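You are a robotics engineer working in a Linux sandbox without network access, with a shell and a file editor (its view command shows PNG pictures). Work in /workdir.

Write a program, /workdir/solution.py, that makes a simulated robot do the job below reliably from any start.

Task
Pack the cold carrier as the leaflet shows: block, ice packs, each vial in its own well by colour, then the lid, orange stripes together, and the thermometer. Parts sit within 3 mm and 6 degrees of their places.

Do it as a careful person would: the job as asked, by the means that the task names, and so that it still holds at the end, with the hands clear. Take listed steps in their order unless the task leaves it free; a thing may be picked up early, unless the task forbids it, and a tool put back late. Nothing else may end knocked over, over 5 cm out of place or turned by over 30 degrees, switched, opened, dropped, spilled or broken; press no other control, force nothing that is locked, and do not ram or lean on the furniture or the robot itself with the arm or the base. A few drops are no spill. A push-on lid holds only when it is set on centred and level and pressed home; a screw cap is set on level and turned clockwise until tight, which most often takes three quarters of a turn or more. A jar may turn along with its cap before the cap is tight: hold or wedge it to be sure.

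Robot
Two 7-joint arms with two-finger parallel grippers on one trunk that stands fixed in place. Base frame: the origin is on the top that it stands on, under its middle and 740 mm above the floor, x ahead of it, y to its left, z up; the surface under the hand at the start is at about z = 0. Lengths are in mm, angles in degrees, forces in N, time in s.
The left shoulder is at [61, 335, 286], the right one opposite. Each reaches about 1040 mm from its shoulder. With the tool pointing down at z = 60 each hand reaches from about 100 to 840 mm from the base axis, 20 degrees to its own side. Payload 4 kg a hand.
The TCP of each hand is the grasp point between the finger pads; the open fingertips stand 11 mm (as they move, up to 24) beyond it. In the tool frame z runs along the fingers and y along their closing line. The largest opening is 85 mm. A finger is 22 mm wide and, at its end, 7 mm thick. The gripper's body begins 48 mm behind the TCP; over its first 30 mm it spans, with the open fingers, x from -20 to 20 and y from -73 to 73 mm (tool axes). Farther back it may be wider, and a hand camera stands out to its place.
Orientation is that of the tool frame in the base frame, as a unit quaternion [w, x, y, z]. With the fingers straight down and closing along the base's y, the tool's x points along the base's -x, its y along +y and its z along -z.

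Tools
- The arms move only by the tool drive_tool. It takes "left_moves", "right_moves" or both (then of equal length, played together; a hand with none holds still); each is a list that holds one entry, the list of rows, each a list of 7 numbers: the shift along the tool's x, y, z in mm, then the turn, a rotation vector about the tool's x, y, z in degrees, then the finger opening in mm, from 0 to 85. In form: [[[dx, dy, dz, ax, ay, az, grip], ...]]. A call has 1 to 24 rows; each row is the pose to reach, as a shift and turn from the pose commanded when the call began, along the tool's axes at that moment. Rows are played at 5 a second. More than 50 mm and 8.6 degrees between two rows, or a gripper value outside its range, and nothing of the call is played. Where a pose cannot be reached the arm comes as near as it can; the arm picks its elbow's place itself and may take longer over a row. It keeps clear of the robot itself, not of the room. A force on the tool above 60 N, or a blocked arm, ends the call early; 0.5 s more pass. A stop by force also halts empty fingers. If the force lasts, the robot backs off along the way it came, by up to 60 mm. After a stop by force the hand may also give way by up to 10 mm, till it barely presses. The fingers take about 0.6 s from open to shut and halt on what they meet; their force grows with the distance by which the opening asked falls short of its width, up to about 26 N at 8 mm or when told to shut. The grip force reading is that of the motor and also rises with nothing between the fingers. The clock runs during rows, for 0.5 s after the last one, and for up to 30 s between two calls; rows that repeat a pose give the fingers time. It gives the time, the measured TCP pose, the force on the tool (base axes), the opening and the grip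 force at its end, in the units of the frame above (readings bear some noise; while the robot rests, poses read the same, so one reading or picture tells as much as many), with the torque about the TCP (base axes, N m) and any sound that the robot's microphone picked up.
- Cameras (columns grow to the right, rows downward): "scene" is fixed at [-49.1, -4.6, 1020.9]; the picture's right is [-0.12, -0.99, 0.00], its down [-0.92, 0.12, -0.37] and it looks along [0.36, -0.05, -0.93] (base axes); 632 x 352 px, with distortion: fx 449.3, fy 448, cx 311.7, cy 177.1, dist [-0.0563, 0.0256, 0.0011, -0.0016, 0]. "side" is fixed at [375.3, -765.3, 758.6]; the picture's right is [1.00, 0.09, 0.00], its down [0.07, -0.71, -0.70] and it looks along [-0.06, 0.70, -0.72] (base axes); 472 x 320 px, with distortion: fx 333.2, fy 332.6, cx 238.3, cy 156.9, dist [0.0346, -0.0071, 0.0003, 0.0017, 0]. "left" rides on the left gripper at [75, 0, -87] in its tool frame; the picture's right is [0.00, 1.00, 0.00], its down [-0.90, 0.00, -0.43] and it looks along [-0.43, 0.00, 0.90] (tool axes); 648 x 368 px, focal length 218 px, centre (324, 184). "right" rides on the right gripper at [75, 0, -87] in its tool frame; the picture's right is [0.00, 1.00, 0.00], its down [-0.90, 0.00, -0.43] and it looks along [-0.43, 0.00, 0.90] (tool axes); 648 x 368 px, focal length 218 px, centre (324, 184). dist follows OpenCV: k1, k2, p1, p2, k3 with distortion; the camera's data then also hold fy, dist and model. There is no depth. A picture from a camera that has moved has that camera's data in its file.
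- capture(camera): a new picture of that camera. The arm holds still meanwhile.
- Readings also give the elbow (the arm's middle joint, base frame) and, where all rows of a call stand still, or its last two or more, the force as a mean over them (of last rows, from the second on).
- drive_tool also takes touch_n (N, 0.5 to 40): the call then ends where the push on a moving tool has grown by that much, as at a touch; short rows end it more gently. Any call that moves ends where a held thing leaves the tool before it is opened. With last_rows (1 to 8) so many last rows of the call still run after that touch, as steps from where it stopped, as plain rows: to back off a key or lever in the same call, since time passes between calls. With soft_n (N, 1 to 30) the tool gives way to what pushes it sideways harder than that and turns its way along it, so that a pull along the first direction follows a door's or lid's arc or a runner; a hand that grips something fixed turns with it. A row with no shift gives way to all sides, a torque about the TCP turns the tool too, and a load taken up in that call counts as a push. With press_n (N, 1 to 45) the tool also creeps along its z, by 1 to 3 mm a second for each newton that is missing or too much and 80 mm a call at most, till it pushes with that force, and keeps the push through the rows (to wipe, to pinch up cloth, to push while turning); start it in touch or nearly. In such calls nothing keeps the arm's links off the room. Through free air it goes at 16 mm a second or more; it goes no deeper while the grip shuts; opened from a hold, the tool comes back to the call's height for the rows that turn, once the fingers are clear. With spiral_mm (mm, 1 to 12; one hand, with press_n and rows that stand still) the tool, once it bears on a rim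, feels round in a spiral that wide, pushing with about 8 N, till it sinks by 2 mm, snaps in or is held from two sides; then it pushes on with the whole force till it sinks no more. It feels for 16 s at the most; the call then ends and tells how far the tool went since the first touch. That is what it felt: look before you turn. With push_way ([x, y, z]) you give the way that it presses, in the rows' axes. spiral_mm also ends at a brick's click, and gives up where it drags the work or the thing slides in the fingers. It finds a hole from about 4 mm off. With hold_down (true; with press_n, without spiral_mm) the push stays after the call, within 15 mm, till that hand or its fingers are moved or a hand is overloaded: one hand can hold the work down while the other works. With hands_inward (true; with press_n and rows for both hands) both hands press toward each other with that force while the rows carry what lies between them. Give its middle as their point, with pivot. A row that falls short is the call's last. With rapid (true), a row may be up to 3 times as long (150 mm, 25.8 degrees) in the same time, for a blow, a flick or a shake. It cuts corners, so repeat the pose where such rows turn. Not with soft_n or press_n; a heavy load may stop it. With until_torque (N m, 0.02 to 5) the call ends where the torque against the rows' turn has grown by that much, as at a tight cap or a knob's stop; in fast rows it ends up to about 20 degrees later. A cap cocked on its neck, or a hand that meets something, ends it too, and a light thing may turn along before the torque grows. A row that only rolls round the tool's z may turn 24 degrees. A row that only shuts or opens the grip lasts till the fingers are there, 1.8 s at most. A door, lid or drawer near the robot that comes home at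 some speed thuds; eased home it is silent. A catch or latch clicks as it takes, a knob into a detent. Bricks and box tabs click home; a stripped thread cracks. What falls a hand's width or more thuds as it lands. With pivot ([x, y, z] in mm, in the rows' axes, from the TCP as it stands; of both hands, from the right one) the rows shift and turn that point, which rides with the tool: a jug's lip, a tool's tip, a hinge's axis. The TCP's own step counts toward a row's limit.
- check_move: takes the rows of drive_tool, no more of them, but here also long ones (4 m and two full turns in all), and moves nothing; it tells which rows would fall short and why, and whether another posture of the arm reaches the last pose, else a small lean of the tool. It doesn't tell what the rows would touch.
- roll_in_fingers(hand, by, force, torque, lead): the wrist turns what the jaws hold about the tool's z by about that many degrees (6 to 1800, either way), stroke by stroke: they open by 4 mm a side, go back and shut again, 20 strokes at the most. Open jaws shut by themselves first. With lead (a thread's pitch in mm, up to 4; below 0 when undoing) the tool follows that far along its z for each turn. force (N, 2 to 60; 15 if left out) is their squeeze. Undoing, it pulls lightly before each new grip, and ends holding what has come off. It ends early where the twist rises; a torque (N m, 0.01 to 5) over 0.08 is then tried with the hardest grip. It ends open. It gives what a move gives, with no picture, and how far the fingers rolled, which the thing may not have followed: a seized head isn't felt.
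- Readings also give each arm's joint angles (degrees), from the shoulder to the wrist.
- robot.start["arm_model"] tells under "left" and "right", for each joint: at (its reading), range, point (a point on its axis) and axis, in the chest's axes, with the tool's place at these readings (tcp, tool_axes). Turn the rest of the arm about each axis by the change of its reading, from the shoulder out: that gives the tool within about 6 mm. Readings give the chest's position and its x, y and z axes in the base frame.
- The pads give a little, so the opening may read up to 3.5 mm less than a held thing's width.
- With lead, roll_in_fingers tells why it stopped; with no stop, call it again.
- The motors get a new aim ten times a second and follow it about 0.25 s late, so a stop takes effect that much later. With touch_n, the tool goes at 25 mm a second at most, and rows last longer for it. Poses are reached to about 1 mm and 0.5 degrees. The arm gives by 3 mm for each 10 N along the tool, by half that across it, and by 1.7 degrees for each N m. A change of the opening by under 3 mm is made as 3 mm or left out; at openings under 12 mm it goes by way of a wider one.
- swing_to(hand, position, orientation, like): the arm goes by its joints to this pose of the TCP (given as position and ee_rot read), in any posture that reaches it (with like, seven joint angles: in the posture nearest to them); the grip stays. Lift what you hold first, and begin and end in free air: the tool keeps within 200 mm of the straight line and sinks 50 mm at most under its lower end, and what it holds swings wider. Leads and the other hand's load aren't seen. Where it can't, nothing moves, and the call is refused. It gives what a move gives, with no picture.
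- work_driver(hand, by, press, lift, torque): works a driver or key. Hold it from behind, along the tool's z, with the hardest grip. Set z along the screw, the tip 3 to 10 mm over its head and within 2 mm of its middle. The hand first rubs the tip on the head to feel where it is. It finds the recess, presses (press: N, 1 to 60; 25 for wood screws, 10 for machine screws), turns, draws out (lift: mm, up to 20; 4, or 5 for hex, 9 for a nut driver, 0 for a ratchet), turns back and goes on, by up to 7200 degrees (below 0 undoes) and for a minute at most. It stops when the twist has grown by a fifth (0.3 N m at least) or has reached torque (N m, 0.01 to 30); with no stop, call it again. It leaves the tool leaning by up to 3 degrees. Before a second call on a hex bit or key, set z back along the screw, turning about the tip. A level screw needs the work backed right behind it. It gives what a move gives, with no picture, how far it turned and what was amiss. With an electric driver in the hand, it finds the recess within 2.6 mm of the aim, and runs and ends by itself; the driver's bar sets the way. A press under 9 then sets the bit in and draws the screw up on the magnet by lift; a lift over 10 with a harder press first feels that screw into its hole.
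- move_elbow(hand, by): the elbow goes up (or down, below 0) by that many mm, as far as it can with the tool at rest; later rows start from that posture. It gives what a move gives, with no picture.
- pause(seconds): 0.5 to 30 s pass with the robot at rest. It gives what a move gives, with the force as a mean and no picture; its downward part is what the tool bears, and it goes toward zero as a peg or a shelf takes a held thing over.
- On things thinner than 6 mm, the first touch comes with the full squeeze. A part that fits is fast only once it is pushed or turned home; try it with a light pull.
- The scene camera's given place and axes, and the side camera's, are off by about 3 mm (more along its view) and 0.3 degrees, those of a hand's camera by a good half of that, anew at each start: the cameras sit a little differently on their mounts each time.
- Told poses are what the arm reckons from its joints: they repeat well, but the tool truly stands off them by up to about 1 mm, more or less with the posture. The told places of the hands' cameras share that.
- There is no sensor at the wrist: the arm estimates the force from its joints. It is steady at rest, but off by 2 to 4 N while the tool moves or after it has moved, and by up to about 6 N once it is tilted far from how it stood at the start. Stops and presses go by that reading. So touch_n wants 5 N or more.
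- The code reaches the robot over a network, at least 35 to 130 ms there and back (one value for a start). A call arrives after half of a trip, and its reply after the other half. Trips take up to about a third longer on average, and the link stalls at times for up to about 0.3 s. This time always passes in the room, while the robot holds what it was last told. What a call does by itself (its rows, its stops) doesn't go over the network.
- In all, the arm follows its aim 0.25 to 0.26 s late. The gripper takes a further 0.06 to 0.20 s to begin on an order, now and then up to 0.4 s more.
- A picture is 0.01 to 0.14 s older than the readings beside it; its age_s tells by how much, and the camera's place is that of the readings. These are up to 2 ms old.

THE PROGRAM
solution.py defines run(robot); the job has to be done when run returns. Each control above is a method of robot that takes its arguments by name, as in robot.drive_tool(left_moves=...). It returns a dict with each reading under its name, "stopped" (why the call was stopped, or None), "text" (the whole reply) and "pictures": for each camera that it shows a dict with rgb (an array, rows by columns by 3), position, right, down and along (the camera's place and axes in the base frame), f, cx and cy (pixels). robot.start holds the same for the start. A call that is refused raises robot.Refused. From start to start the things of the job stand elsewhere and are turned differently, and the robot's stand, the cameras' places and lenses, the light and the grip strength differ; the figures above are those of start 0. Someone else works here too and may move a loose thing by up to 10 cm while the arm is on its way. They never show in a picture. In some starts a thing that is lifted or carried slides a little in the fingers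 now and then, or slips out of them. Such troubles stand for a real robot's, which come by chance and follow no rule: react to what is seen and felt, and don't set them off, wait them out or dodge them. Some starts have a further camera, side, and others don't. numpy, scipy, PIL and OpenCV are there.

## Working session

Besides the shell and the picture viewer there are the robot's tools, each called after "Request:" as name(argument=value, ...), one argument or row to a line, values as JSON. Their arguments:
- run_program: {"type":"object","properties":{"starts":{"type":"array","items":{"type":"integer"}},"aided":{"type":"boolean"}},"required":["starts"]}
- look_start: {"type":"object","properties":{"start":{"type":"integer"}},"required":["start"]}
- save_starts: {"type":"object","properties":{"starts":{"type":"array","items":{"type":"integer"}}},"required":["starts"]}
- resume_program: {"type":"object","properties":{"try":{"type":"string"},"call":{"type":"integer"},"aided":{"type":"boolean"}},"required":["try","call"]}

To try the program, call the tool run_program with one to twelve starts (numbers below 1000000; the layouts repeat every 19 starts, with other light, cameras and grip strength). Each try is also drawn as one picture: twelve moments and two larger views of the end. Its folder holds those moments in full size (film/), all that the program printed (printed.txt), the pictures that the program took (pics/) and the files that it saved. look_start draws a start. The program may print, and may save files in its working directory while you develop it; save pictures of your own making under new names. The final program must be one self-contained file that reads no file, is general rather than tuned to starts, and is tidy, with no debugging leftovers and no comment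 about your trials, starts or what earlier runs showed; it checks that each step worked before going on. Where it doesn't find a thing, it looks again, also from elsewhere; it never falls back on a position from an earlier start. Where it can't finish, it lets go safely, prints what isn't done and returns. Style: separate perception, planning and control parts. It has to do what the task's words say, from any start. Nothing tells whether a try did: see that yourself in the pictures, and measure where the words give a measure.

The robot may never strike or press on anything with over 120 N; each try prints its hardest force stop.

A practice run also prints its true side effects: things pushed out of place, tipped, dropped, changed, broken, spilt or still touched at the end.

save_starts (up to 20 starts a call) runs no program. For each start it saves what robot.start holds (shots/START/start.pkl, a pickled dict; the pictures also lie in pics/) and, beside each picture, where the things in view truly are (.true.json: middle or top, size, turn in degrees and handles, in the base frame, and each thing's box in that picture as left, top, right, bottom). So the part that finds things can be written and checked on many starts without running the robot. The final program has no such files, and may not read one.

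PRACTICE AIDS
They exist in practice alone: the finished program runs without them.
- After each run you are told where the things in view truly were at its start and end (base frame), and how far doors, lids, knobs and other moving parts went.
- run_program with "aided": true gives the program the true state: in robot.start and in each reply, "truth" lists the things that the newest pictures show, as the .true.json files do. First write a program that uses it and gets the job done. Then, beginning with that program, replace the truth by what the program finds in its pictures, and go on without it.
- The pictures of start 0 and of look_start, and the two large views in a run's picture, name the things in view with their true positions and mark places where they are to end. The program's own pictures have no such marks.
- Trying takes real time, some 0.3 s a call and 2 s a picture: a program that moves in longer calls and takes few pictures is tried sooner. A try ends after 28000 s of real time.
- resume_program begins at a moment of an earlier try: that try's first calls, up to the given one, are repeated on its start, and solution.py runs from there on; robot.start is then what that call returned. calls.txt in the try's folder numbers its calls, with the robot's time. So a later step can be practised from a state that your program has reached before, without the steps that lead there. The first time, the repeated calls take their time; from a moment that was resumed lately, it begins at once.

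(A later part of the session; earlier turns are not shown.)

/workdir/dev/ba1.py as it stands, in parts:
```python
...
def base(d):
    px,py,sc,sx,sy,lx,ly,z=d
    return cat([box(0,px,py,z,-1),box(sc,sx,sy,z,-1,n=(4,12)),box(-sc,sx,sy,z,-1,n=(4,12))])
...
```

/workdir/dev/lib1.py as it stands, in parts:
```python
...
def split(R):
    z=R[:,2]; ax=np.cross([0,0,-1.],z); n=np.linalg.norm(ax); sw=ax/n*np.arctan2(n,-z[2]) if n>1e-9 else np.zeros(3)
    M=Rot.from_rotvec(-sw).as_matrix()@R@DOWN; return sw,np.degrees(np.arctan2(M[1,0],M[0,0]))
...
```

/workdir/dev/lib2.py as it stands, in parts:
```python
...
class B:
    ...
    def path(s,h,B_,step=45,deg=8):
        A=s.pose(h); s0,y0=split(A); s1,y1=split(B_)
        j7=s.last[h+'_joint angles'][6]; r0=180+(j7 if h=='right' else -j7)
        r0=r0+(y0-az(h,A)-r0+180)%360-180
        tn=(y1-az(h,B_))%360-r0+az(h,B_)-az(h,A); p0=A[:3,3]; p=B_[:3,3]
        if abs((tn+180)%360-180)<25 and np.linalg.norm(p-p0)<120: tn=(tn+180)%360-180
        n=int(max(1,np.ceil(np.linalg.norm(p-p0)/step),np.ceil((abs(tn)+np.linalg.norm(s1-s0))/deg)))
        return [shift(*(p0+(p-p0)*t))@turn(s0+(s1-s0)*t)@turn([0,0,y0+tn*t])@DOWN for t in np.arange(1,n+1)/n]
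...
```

```bash
cd /workdir; ls runs/052_start215 runs/052_start215/film; ls runs/052_start215/pics | wc -l; ls runs/052_start215/pics | tail -30; ls dev; cat > dev/meas.py <<'EOF'
import numpy as np, sys
# base(x,y,yaw), then name:(x,y,z,yaw)
W=dict(green=(-34,14),red=(0,14),white=(34,14),yellow=(-34,-14),black=(0,-14),blue=(34,-14))
def check(start,base,**parts):
    c,s=np.cos(np.radians(base[2])),np.sin(np.radians(base[2])); out=[]
    for n,p in parts.items():
        d=np.array(p[:2])-base[:2]; l=np.array([c*d[0]+s*d[1],-s*d[0]+c*d[1]])
        want,z,per=((0,0),45,180) if n=='block' else ((0,0),89,360) if n=='lid' else ((56,34),102,360) if n=='thermo' else ((np.sign(l[0])*68,0),49,180) if n.startswith('ice') else (W[n],65,0)
        a=(p[3]-base[2]+per/2)%per-per/2 if per else 0
        out.append((n,np.linalg.norm([*(l-want),p[2]-z]),a))
    print(start,'worst %.1f mm, %.0f deg |'%(max(o[1] for o in out),max(abs(o[2]) for o in out)),' '.join('%s %.1f/%.0f'%o for o in out))
if __name__=='__main__':
    check(212,(324,-65,7),block=(324,-65,45,6),lid=(325,-64,89,7),black=(326,-78,65),blue=(360,-75,65),green=(289,-54,65),red=(323,-51,65),white=(356,-47,65),yellow=(292,-82,65),ice1=(256,-72,49,6),ice2=(392,-57,49,-173),thermo=(377,-25,102,8))
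    check(213,(325,-77,-4),block=(326,-77,45,176),lid=(326,-76,89,-4),black=(325,-91,65),blue=(359,-93,65),green=(293,-60,65),red=(327,-62,65),white=(361,-65,65),yellow=(291,-88,65),ice1=(392,-81,49,177),ice2=(257,-73,49,177),thermo=(384,-46,102,-3))
    check(214,(390,-51,25),block=(390,-51,45,26),lid=(390,-51,89,25),black=(396,-64,65),blue=(427,-49,65),green=(353,-53,65),red=(384,-38,65),white=(414,-24,65),yellow=(366,-78,65),ice1=(451,-23,49,-155),ice2=(329,-80,49,-154),thermo=(426,4,102,25))
    check(215,(413,-72,5),block=(414,-72,45,5),lid=(414,-71,89,5),black=(414,-86,65),blue=(449,-84,65),red=(413,-58,65),white=(446,-56,65),ice1=(345,-78,49,-175),ice2=(481,-67,49,-175),thermo=(467,-32,102,3))
    check(216,(433,-50,70),block=(434,-50,45,70),lid=(434,-50,89,70),black=(447,-55,65),blue=(459,-23,65),green=(409,-77,65),red=(421,-45,65),white=(432,-14,65),yellow=(435,-88,65),ice1=(410,-115,49,-110),ice2=(457,13,49,-110),thermo=(421,15,102,71))
    check(217,(357,193,-7),block=(358,194,45,-7),lid=(356,193,89,-7),black=(356,180,65),blue=(390,176,65),green=(326,212,65),red=(359,208,65),white=(393,204,65),ice1=(290,202,49,173),ice2=(424,185,49,173),thermo=(416,220,102,-4))
EOF
python3 dev/meas.py
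```

```text
runs/052_start215:
calls.txt
film
film.png
pics
printed.txt
solution.py

runs/052_start215/film:
00_0s.png
01_25s.png
02_48s.png
03_90s.png
04_117s.png
05_146s.png
06_185s.png
07_234s.png
08_292s.png
09_343s.png
10_423s.png
11_517s.png
204
406_right.json
406_right.png
411_left.json
411_left.png
414_left.json
414_left.png
423_left.json
423_left.png
426_left.json
426_left.png
429_left.json
429_left.png
440_left.json
440_left.png
443_left.json
443_left.png
448_right.json
448_right.png
451_right.json
451_right.png
460_right.json
460_right.png
463_right.json
463_right.png
466_right.json
466_right.png
474_right.json
474_right.png
477_right.json
477_right.png
ba.py
ba1.py
bk.py
c1.py
cache.py
cal.py
cl.py
cl0.py
data.py
dbg1.py
debug_tail.py
dims.py
dm2.py
dm3.py
drops.py
e1.py
ed.py
ex.py
f.sh
fa.py
fcal.py
fcal2.py
fcal3.py
fe.py
fing.py
fv.py
ic.py
ins.py
ld.py
lds.py
lg.sh
lib0.py
lib1.py
lib2.py
mc.py
mc2.py
mem.py
mock.py
mock2.py
mock3.py
mont.py
nd0.py
nd1.py
p1.py
p2.py
p3.py
packed_test.py
patch.py
ph.py
ph2.py
pk.py
rp.py
s1.py
s2.py
s3.py
sl.py
sol.py
swingtest.py
t1.py
t2.py
t3.py
tab.py
th1.py
th2.py
tr.py
tv.py
w1.py
w2.py
w3.py
212 worst 1.7 mm, 1 deg | block 0.0/-1 lid 1.4/0 black 0.9/0 blue 0.6/0 green 1.3/0 red 0.7/0 white 0.1/0 yellow 1.0/0 ice1 1.4/-1 ice2 0.6/0 thermo 1.7/1
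213 worst 1.5 mm, 1 deg | block 1.0/0 lid 1.4/0 black 1.0/0 blue 1.1/0 green 1.2/0 red 1.5/0 white 1.2/0 yellow 1.1/0 ice1 1.1/1 ice2 0.8/1 thermo 1.3/1
214 worst 1.0 mm, 1 deg | block 0.0/1 lid 0.0/0 black 0.3/0 blue 0.4/0 green 0.4/0 red 0.3/0 white 0.9/0 yellow 0.9/0 ice1 1.0/0 ice2 0.7/1 thermo 0.6/0
215 worst 1.7 mm, 2 deg | block 1.0/0 lid 1.4/0 black 0.2/0 blue 1.4/0 red 1.2/0 white 1.0/0 ice1 0.3/0 ice2 1.0/0 thermo 1.7/-2
216 worst 1.3 mm, 1 deg | block 1.0/0 lid 1.0/0 black 0.9/0 blue 1.2/0 green 0.8/0 red 1.2/0 white 0.9/0 yellow 1.3/0 ice1 1.1/0 ice2 1.2/0 thermo 1.1/1
217 worst 1.4 mm, 3 deg | block 1.4/0 lid 1.0/0 black 1.1/0 blue 1.4/0 green 1.4/0 red 1.1/0 white 1.4/0 ice1 0.9/0 ice2 0.6/0 thermo 0.7/3
```

View /workdir/runs/052_start215/film.png

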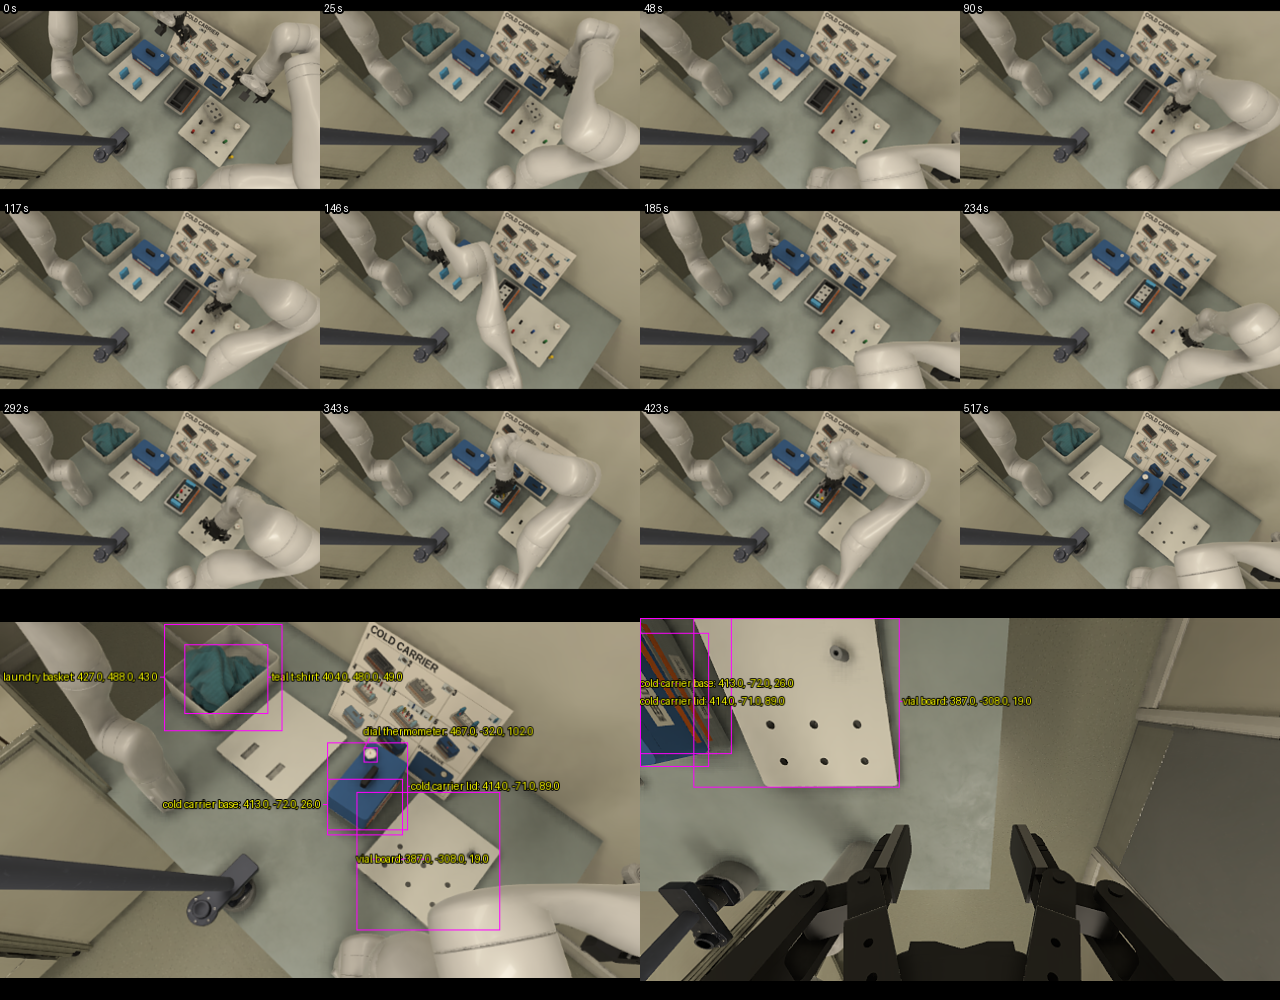

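```bash
cd /workdir && cat > dev/prelid.py <<'EOF'
import sys,glob,os,cv2,numpy as np
rows=[]
for run in sys.argv[2:]:
    fs=sorted(glob.glob('/workdir/runs/%s/pics/*.png'%run),key=lambda f:int(os.path.basename(f).split('_')[0]))
    ks=eval(sys.argv[1]); ims=[]
    for k in ks:
        im=cv2.imread(fs[k])[20:330,140:510].copy(); cv2.putText(im,run[-3:]+' '+os.path.basename(fs[k])[:-4],(4,16),0,0.5,(0,255,255),1); ims.append(im)
    rows.append(np.hstack(ims))
cv2.imwrite('/workdir/view/prelid.png',np.vstack(rows))
EOF
python3 dev/prelid.py "[-17,-16,-15,-1]" 052_start215 052_start217
```

```text
(no output)
```

View /workdir/view/prelid.png

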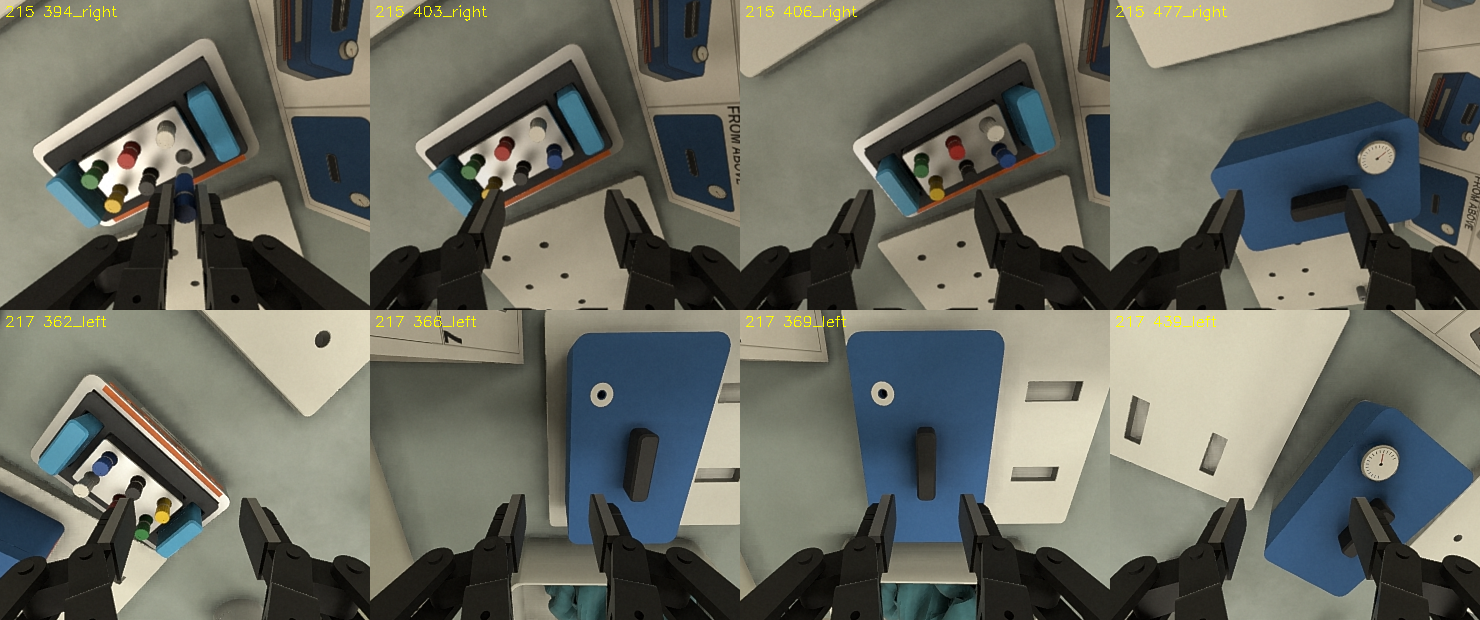

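Request:
run_program(
  starts=[218,219,220,221,222,223],
)

```text
start 218: the program ran to its end; ended at 620 s after 459 calls; force stops 0; side effects: none; picture: runs/053_start218/film.png
truly, at the start (base frame, mm): cold carrier base middle [189.0, -48.0, 26.0], turned 46.0 degrees; cold block middle [376.0, -215.0, 37.0], turned 12.0 degrees; cold carrier lid middle [367.0, 237.0, 63.0], turned 0.0 degrees; frozen vial middle [262.0, -233.0, 29.0], turned -90.0 degrees; frozen vial middle [262.0, -308.0, 29.0], turned -90.0 degrees; frozen vial middle [262.0, -383.0, 29.0], turned -90.0 degrees; frozen vial middle [197.0, -233.0, 29.0], turned -90.0 degrees; frozen vial middle [139.0, -347.0, 25.0], turned 113.0 degrees; frozen vial middle [225.0, -474.0, 25.0], turned -148.0 degrees; ice pack middle [207.0, 258.0, 37.0], turned -90.0 degrees; ice pack middle [207.0, 158.0, 37.0], turned -90.0 degrees; dial thermometer middle [483.0, -307.0, 24.0], turned 48.0 degrees; cold carrier leaflet middle [544.0, -50.0, 133.0], turned -90.0 degrees; vial board middle [287.0, -308.0, 19.0], turned -90.0 degrees; ice pack board middle [287.0, 208.0, 8.0], turned -90.0 degrees
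truly, at the end (base frame, mm): cold carrier base middle [189.0, -48.0, 26.0], turned 46.0 degrees; cold block middle [188.0, -48.0, 45.0], turned 46.0 degrees; cold carrier lid middle [187.0, -48.0, 89.0], turned 46.0 degrees; frozen vial middle [198.0, -57.0, 65.0], turned -17.0 degrees; frozen vial middle [221.0, -32.0, 65.0], turned -14.0 degrees; frozen vial middle [154.0, -62.0, 65.0], turned -1.0 degrees; frozen vial middle [178.0, -38.0, 65.0], turned -79.0 degrees; frozen vial middle [202.0, -14.0, 65.0], turned -174.0 degrees; frozen vial middle [174.0, -82.0, 65.0], turned 24.0 degrees; ice pack middle [236.0, 1.0, 49.0], turned -134.0 degrees; ice pack middle [141.0, -95.0, 49.0], turned -134.0 degrees; dial thermometer middle [202.0, 16.0, 102.0], turned 45.0 degrees; teal t-shirt middle [304.0, 480.0, 49.0], its own corners (two of the hem, then the upper outer ends) [[313.0, 387.0, 10.0], [285.0, 490.0, 7.0], [434.0, 399.0, 17.0], [244.0, 412.0, 6.0]], the middle of its top edge [336.0, 589.0, 10.0], 12% lying open; laundry basket middle [327.0, 488.0, 43.0], turned 0.0 degrees; vial board middle [287.0, -308.0, 19.0], turned -90.0 degrees
The carrier is packed.

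start 219: the program ran to its end; ended at 625 s after 495 calls; force stops 0; side effects: none; picture: runs/053_start219/film.png
truly, at the start (base frame, mm): cold carrier base middle [373.0, 193.0, 26.0], turned -7.0 degrees; cold block middle [455.0, -27.0, 37.0], turned 118.0 degrees; cold carrier lid middle [497.0, 452.0, 63.0], turned -178.0 degrees; frozen vial middle [353.0, -31.0, 29.0], turned -89.0 degrees; frozen vial middle [354.0, -106.0, 29.0], turned -89.0 degrees; frozen vial middle [417.0, -255.0, 25.0], turned -22.0 degrees; frozen vial middle [288.0, -32.0, 29.0], turned -89.0 degrees; frozen vial middle [289.0, -107.0, 29.0], turned -89.0 degrees; frozen vial middle [364.0, -259.0, 25.0], turned -147.0 degrees; ice pack middle [300.0, 470.0, 37.0], turned -90.0 degrees; ice pack middle [301.0, 370.0, 37.0], turned -90.0 degrees; dial thermometer middle [595.0, -79.0, 16.0], turned -86.0 degrees; teal t-shirt middle [404.0, 680.0, 49.0], its own corners (two of the hem, then the upper outer ends) [[413.0, 587.0, 10.0], [385.0, 690.0, 7.0], [534.0, 599.0, 17.0], [344.0, 612.0, 6.0]], the middle of its top edge [436.0, 789.0, 10.0], 12% lying open; ice pack board middle [380.0, 421.0, 8.0], turned -90.0 degrees; laundry basket middle [427.0, 688.0, 43.0], turned 0.0 degrees; vial board middle [379.0, -106.0, 19.0], turned -89.0 degrees
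truly, at the end (base frame, mm): cold carrier base middle [374.0, 193.0, 26.0], turned -7.0 degrees; cold block middle [374.0, 193.0, 45.0], turned 172.0 degrees; cold carrier lid middle [374.0, 193.0, 89.0], turned -7.0 degrees; ice pack middle [305.0, 202.0, 49.0], turned 173.0 degrees; ice pack middle [441.0, 185.0, 49.0], turned 173.0 degrees; dial thermometer middle [435.0, 219.0, 102.0], turned -6.0 degrees; teal t-shirt middle [404.0, 680.0, 49.0], its own corners (two of the hem, then the upper outer ends) [[413.0, 587.0, 10.0], [385.0, 690.0, 7.0], [534.0, 599.0, 17.0], [344.0, 612.0, 6.0]], the middle of its top edge [436.0, 789.0, 10.0], 12% lying open; laundry basket middle [427.0, 688.0, 43.0], turned 0.0 degrees; ice pack board middle [380.0, 421.0, 8.0], turned -90.0 degrees
Trying again: the block has slipped.
Trying again: the red vial has slipped.
The carrier is packed.

start 220: the program ran to its end; ended at 590 s after 449 calls; force stops 0; side effects: none; picture: runs/053_start220/film.png
truly, at the start (base frame, mm): cold carrier base middle [373.0, -60.0, 26.0], turned -158.0 degrees; cold block middle [436.0, -237.0, 37.0], turned 85.0 degrees; cold carrier lid middle [422.0, 223.0, 63.0], turned -99.0 degrees; frozen vial middle [362.0, -233.0, 29.0], turned -90.0 degrees; frozen vial middle [362.0, -308.0, 29.0], turned -90.0 degrees; frozen vial middle [373.0, -456.0, 25.0], turned -86.0 degrees; frozen vial middle [297.0, -233.0, 29.0], turned -90.0 degrees; frozen vial middle [238.0, -320.0, 25.0], turned -66.0 degrees; frozen vial middle [297.0, -383.0, 29.0], turned -90.0 degrees; ice pack middle [297.0, 237.0, 37.0], turned -85.0 degrees; ice pack middle [305.0, 137.0, 37.0], turned -85.0 degrees; dial thermometer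 middle [524.0, -449.0, 16.0], turned -97.0 degrees; ice pack board middle [381.0, 194.0, 8.0], turned -85.0 degrees; vial board middle [387.0, -308.0, 19.0], turned -90.0 degrees; cold carrier leaflet middle [644.0, -50.0, 133.0], turned -90.0 degrees
truly, at the end (base frame, mm): cold carrier base middle [373.0, -60.0, 26.0], turned -158.0 degrees; cold block middle [374.0, -60.0, 45.0], turned 22.0 degrees; cold carrier lid middle [374.0, -60.0, 89.0], turned -158.0 degrees; frozen vial middle [369.0, -47.0, 65.0], turned -46.0 degrees; frozen vial middle [337.0, -60.0, 65.0], turned -46.0 degrees; frozen vial middle [410.0, -60.0, 65.0], turned -30.0 degrees; frozen vial middle [379.0, -73.0, 65.0], turned -80.0 degrees; frozen vial middle [348.0, -86.0, 65.0], turned -44.0 degrees; frozen vial middle [400.0, -34.0, 65.0], turned -45.0 degrees; ice pack middle [311.0, -86.0, 49.0], turned -158.0 degrees; ice pack middle [436.0, -34.0, 49.0], turned -158.0 degrees; dial thermometer middle [336.0, -113.0, 102.0], turned -156.0 degrees; teal t-shirt middle [404.0, 480.0, 49.0], its own corners (two of the hem, then the upper outer ends) [[413.0, 387.0, 10.0], [385.0, 490.0, 7.0], [534.0, 399.0, 17.0], [344.0, 412.0, 6.0]], the middle of its top edge [436.0, 589.0, 10.0], 12% lying open; laundry basket middle [427.0, 488.0, 43.0], turned 0.0 degrees; vial board middle [387.0, -308.0, 19.0], turned -90.0 degrees
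The carrier is packed.

start 221: the program ran to its end; ended at 502 s after 413 calls; force stops 0; side effects: none; picture: runs/053_start221/film.png
truly, at the start (base frame, mm): cold carrier base middle [428.0, 188.0, 26.0], turned 177.0 degrees; cold block middle [443.0, -26.0, 37.0], turned 15.0 degrees; cold carrier lid middle [526.0, 439.0, 63.0], turned -3.0 degrees; frozen vial middle [362.0, -33.0, 29.0], turned -90.0 degrees; frozen vial middle [362.0, -108.0, 29.0], turned -90.0 degrees; frozen vial middle [350.0, -260.0, 25.0], turned 141.0 degrees; frozen vial middle [297.0, -33.0, 29.0], turned -90.0 degrees; frozen vial middle [297.0, -108.0, 29.0], turned -90.0 degrees; frozen vial middle [297.0, -183.0, 29.0], turned -90.0 degrees; ice pack middle [307.0, 458.0, 37.0], turned -90.0 degrees; ice pack middle [307.0, 358.0, 37.0], turned -90.0 degrees; dial thermometer middle [530.0, -194.0, 19.0], turned -53.0 degrees; vial board middle [387.0, -108.0, 19.0], turned -90.0 degrees; ice pack board middle [387.0, 408.0, 8.0], turned -90.0 degrees; cold carrier leaflet middle [644.0, 150.0, 133.0], turned -90.0 degrees; teal t-shirt middle [404.0, 680.0, 49.0], its own corners (two of the hem, then the upper outer ends) [[413.0, 587.0, 10.0], [385.0, 690.0, 7.0], [534.0, 599.0, 17.0], [344.0, 612.0, 6.0]], the middle of its top edge [436.0, 789.0, 10.0], 12% lying open
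truly, at the end (base frame, mm): cold carrier base middle [428.0, 188.0, 26.0], turned 177.0 degrees; cold block middle [429.0, 188.0, 45.0], turned -4.0 degrees; cold carrier lid middle [429.0, 187.0, 89.0], turned 177.0 degrees; ice pack middle [496.0, 184.0, 49.0], turned 176.0 degrees; ice pack middle [360.0, 192.0, 49.0], turned 176.0 degrees; dial thermometer middle [371.0, 156.0, 102.0], turned 178.0 degrees; teal t-shirt middle [404.0, 680.0, 49.0], its own corners (two of the hem, then the upper outer ends) [[413.0, 587.0, 10.0], [385.0, 690.0, 7.0], [534.0, 599.0, 17.0], [344.0, 612.0, 6.0]], the middle of its top edge [436.0, 789.0, 10.0], 12% lying open; laundry basket middle [427.0, 688.0, 43.0], turned 0.0 degrees; ice pack board middle [387.0, 408.0, 8.0], turned -90.0 degrees
The carrier is packed.

start 222: the program ran to its end; ended at 499 s after 412 calls; force stops 0; side effects: none; picture: runs/053_start222/film.png
truly, at the start (base frame, mm): cold carrier base middle [335.0, -64.0, 26.0], turned 174.0 degrees; cold block middle [462.0, -268.0, 37.0], turned -90.0 degrees; cold carrier lid middle [441.0, 210.0, 63.0], turned -88.0 degrees; frozen vial middle [362.0, -233.0, 29.0], turned -90.0 degrees; frozen vial middle [362.0, -308.0, 29.0], turned -90.0 degrees; frozen vial middle [356.0, -471.0, 25.0], turned 39.0 degrees; frozen vial middle [297.0, -233.0, 29.0], turned -90.0 degrees; frozen vial middle [297.0, -308.0, 29.0], turned -90.0 degrees; frozen vial middle [177.0, -431.0, 25.0], turned 128.0 degrees; ice pack middle [299.0, 255.0, 37.0], turned -88.0 degrees; ice pack middle [303.0, 155.0, 37.0], turned -88.0 degrees; dial thermometer middle [462.0, -383.0, 28.0], turned -90.0 degrees; cold carrier leaflet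 middle [644.0, -50.0, 133.0], turned -90.0 degrees; vial board middle [387.0, -308.0, 19.0], turned -90.0 degrees; ice pack board middle [381.0, 208.0, 8.0], turned -88.0 degrees
truly, at the end (base frame, mm): cold carrier base middle [335.0, -64.0, 26.0], turned 174.0 degrees; cold block middle [336.0, -64.0, 45.0], turned -6.0 degrees; cold carrier lid middle [336.0, -65.0, 89.0], turned 174.0 degrees; frozen vial middle [338.0, -50.0, 65.0], turned -56.0 degrees; frozen vial middle [304.0, -46.0, 65.0], turned -32.0 degrees; frozen vial middle [368.0, -82.0, 65.0], turned 88.0 degrees; frozen vial middle [335.0, -78.0, 65.0], turned -85.0 degrees; frozen vial middle [301.0, -74.0, 65.0], turned -77.0 degrees; frozen vial middle [371.0, -53.0, 65.0], turned -112.0 degrees; ice pack middle [267.0, -58.0, 49.0], turned 173.0 degrees; ice pack middle [402.0, -73.0, 49.0], turned 174.0 degrees; dial thermometer middle [277.0, -93.0, 102.0], turned 174.0 degrees; teal t-shirt middle [404.0, 480.0, 49.0], its own corners (two of the hem, then the upper outer ends) [[413.0, 387.0, 10.0], [385.0, 490.0, 7.0], [534.0, 399.0, 17.0], [344.0, 412.0, 6.0]], the middle of its top edge [436.0, 589.0, 10.0], 12% lying open; laundry basket middle [427.0, 488.0, 43.0], turned 0.0 degrees; vial board middle [387.0, -308.0, 19.0], turned -90.0 degrees
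The carrier is packed.

start 223: the program ran to its end; ended at 542 s after 432 calls; force stops 0; side effects: none; picture: runs/053_start223/film.png
truly, at the start (base frame, mm): cold carrier base middle [189.0, 149.0, 26.0], turned 99.0 degrees; cold block middle [397.0, -82.0, 37.0], turned -76.0 degrees; cold carrier lid middle [347.0, 408.0, 63.0], turned -90.0 degrees; frozen vial middle [262.0, -33.0, 29.0], turned -90.0 degrees; frozen vial middle [262.0, -108.0, 29.0], turned -90.0 degrees; frozen vial middle [262.0, -183.0, 29.0], turned -90.0 degrees; frozen vial middle [197.0, -33.0, 29.0], turned -90.0 degrees; frozen vial middle [197.0, -108.0, 29.0], turned -90.0 degrees; frozen vial middle [76.0, -186.0, 25.0], turned 153.0 degrees; ice pack middle [207.0, 458.0, 37.0], turned -90.0 degrees; ice pack middle [207.0, 358.0, 37.0], turned -90.0 degrees; dial thermometer middle [362.0, -183.0, 28.0], turned -90.0 degrees; teal t-shirt middle [304.0, 680.0, 49.0], its own corners (two of the hem, then the upper outer ends) [[313.0, 587.0, 10.0], [285.0, 690.0, 7.0], [434.0, 599.0, 17.0], [244.0, 612.0, 6.0]], the middle of its top edge [336.0, 789.0, 10.0], 12% lying open; laundry basket middle [327.0, 688.0, 43.0], turned 0.0 degrees; cold carrier leaflet middle [544.0, 150.0, 133.0], turned -90.0 degrees; vial board middle [287.0, -108.0, 19.0], turned -90.0 degrees
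truly, at the end (base frame, mm): cold carrier base middle [189.0, 149.0, 26.0], turned 99.0 degrees; cold block middle [188.0, 149.0, 45.0], turned -81.0 degrees; cold carrier lid middle [189.0, 149.0, 89.0], turned 100.0 degrees; frozen vial middle [202.0, 152.0, 65.0], turned -72.0 degrees; frozen vial middle [197.0, 186.0, 65.0], turned -57.0 degrees; frozen vial middle [180.0, 114.0, 65.0], turned -86.0 degrees; frozen vial middle [175.0, 147.0, 65.0], turned -82.0 degrees; frozen vial middle [169.0, 181.0, 65.0], turned -69.0 degrees; frozen vial middle [207.0, 119.0, 65.0], turned -158.0 degrees; ice pack middle [199.0, 82.0, 49.0], turned -81.0 degrees; ice pack middle [177.0, 216.0, 49.0], turned -81.0 degrees; dial thermometer middle [146.0, 198.0, 102.0], turned 101.0 degrees; teal t-shirt middle [304.0, 680.0, 49.0], its own corners (two of the hem, then the upper outer ends) [[313.0, 587.0, 10.0], [285.0, 690.0, 7.0], [434.0, 599.0, 17.0], [244.0, 612.0, 6.0]], the middle of its top edge [336.0, 789.0, 10.0], 12% lying open; laundry basket middle [327.0, 688.0, 43.0], turned 0.0 degrees; ice pack board middle [287.0, 408.0, 8.0], turned -90.0 degrees
Trying again: the fingers didn't close on the lid.
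The carrier is packed.
```

```bash
cd /workdir; cat > dev/t2.py <<'EOF'
from meas import check
check(218,(189,-48,46),block=(188,-48,45,46),lid=(187,-48,89,46),black=(198,-57,65),blue=(221,-32,65),green=(154,-62,65),red=(178,-38,65),white=(202,-14,65),yellow=(174,-82,65),ice1=(236,1,49,-134),ice2=(141,-95,49,-134),thermo=(202,16,102,45))
check(219,(374,193,-7),block=(374,193,45,172),lid=(374,193,89,-7),ice1=(305,202,49,173),ice2=(441,185,49,173),thermo=(435,219,102,-6))
check(220,(373,-60,-158),block=(374,-60,45,22),lid=(374,-60,89,-158),black=(369,-47,65),blue=(337,-60,65),green=(410,-60,65),red=(379,-73,65),white=(348,-86,65),yellow=(400,-34,65),ice1=(311,-86,49,-158),ice2=(436,-34,49,-158),thermo=(336,-113,102,-156))
check(221,(428,188,177),block=(429,188,45,-4),lid=(429,187,89,177),ice1=(496,184,49,176),ice2=(360,192,49,176),thermo=(371,156,102,178))
check(222,(335,-64,174),block=(336,-64,45,-6),lid=(336,-65,89,174),black=(338,-50,65),blue=(304,-46,65),green=(368,-82,65),red=(335,-78,65),white=(301,-74,65),yellow=(371,-53,65),ice1=(267,-58,49,173),ice2=(402,-73,49,174),thermo=(277,-93,102,174))
check(223,(189,149,99),block=(188,149,45,-81),lid=(189,149,89,100),black=(202,152,65),blue=(197,186,65),green=(180,114,65),red=(175,147,65),white=(169,181,65),yellow=(207,119,65),ice1=(199,82,49,-81),ice2=(177,216,49,-81),thermo=(146,198,102,101))
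EOF
cd dev && python3 t2.py; python3 prelid.py "[-19,-18,-17,-16]" 053_start219 053_start221 053_start223
```

```text
218 worst 2.1 mm, 1 deg | block 1.0/0 lid 2.0/0 black 1.3/0 blue 2.1/0 green 1.5/0 red 1.0/0 white 0.6/0 yellow 1.5/0 ice1 0.3/0 ice2 2.1/0 thermo 1.4/-1
219 worst 1.7 mm, 1 deg | block 0.0/-1 lid 0.0/0 ice1 1.7/0 ice2 0.6/0 thermo 1.6/1
220 worst 2.2 mm, 2 deg | block 1.0/0 lid 1.0/0 black 1.2/0 blue 0.8/0 green 0.3/0 red 0.8/0 white 1.3/0 yellow 0.8/0 ice1 1.2/0 ice2 0.5/0 thermo 2.2/2
221 worst 1.4 mm, 1 deg | block 1.0/-1 lid 1.4/0 ice1 0.5/-1 ice2 0.5/-1 thermo 1.2/1
222 worst 2.0 mm, 1 deg | block 1.0/0 lid 1.4/0 black 1.5/0 blue 1.4/0 green 0.8/0 red 1.5/0 white 1.3/0 yellow 1.0/0 ice1 1.2/-1 ice2 2.0/0 thermo 1.6/0
223 worst 1.8 mm, 2 deg | block 1.0/0 lid 0.0/1 black 1.2/0 blue 1.3/0 green 0.9/0 red 0.3/0 white 1.0/0 yellow 1.8/0 ice1 0.7/0 ice2 1.4/0 thermo 1.2/2
```

View /workdir/view/prelid.png

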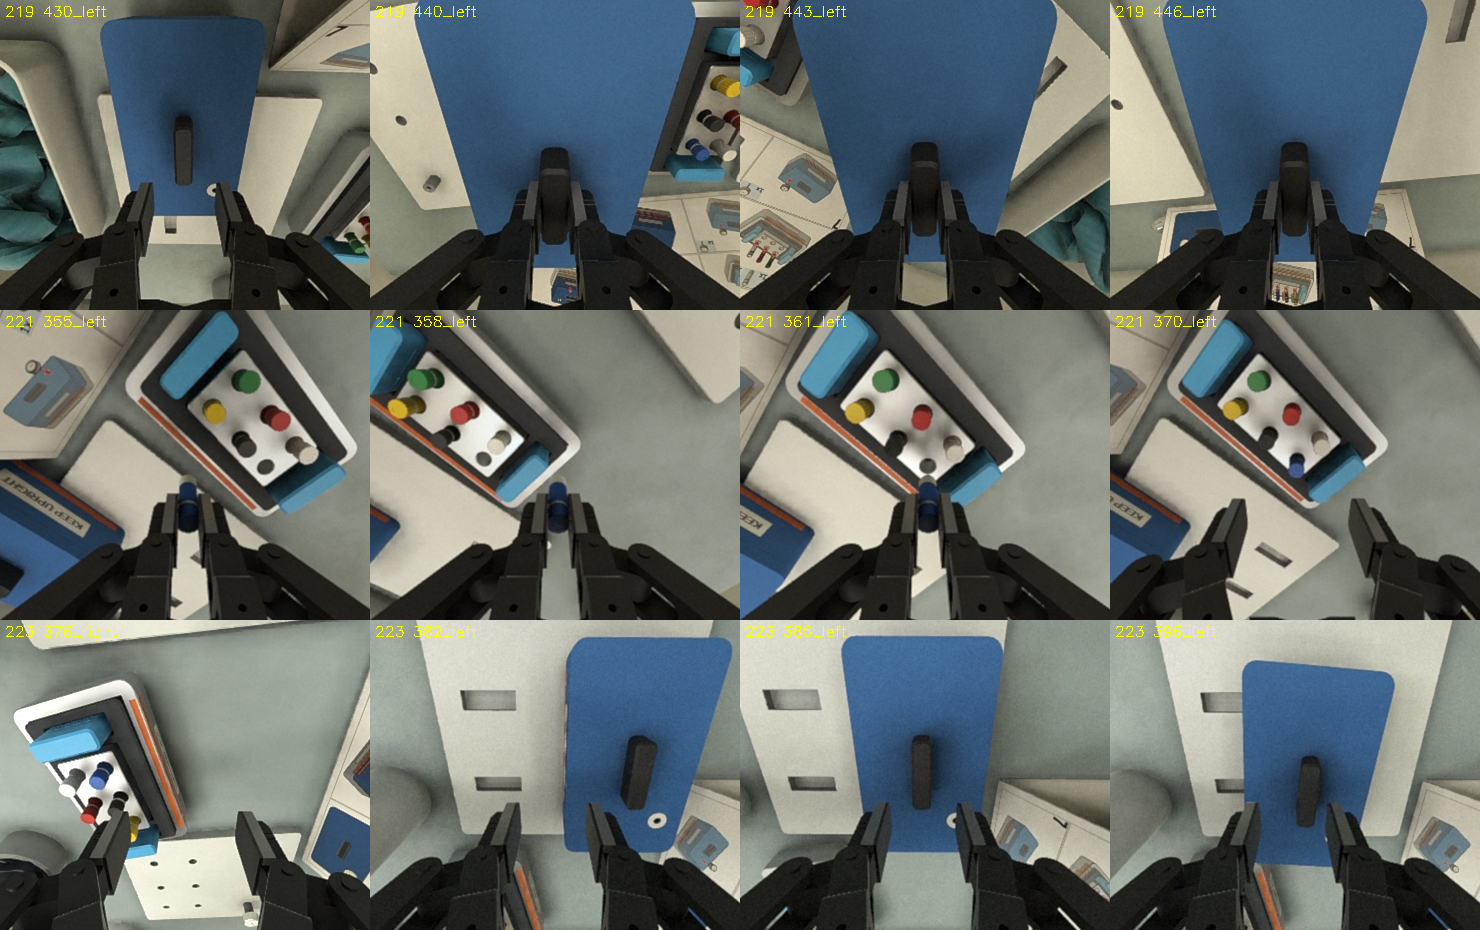

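```bash
cd /workdir/dev && python3 prelid.py "[-23,-22,-21,-20]" 053_start219
```

```text
(no output)
```

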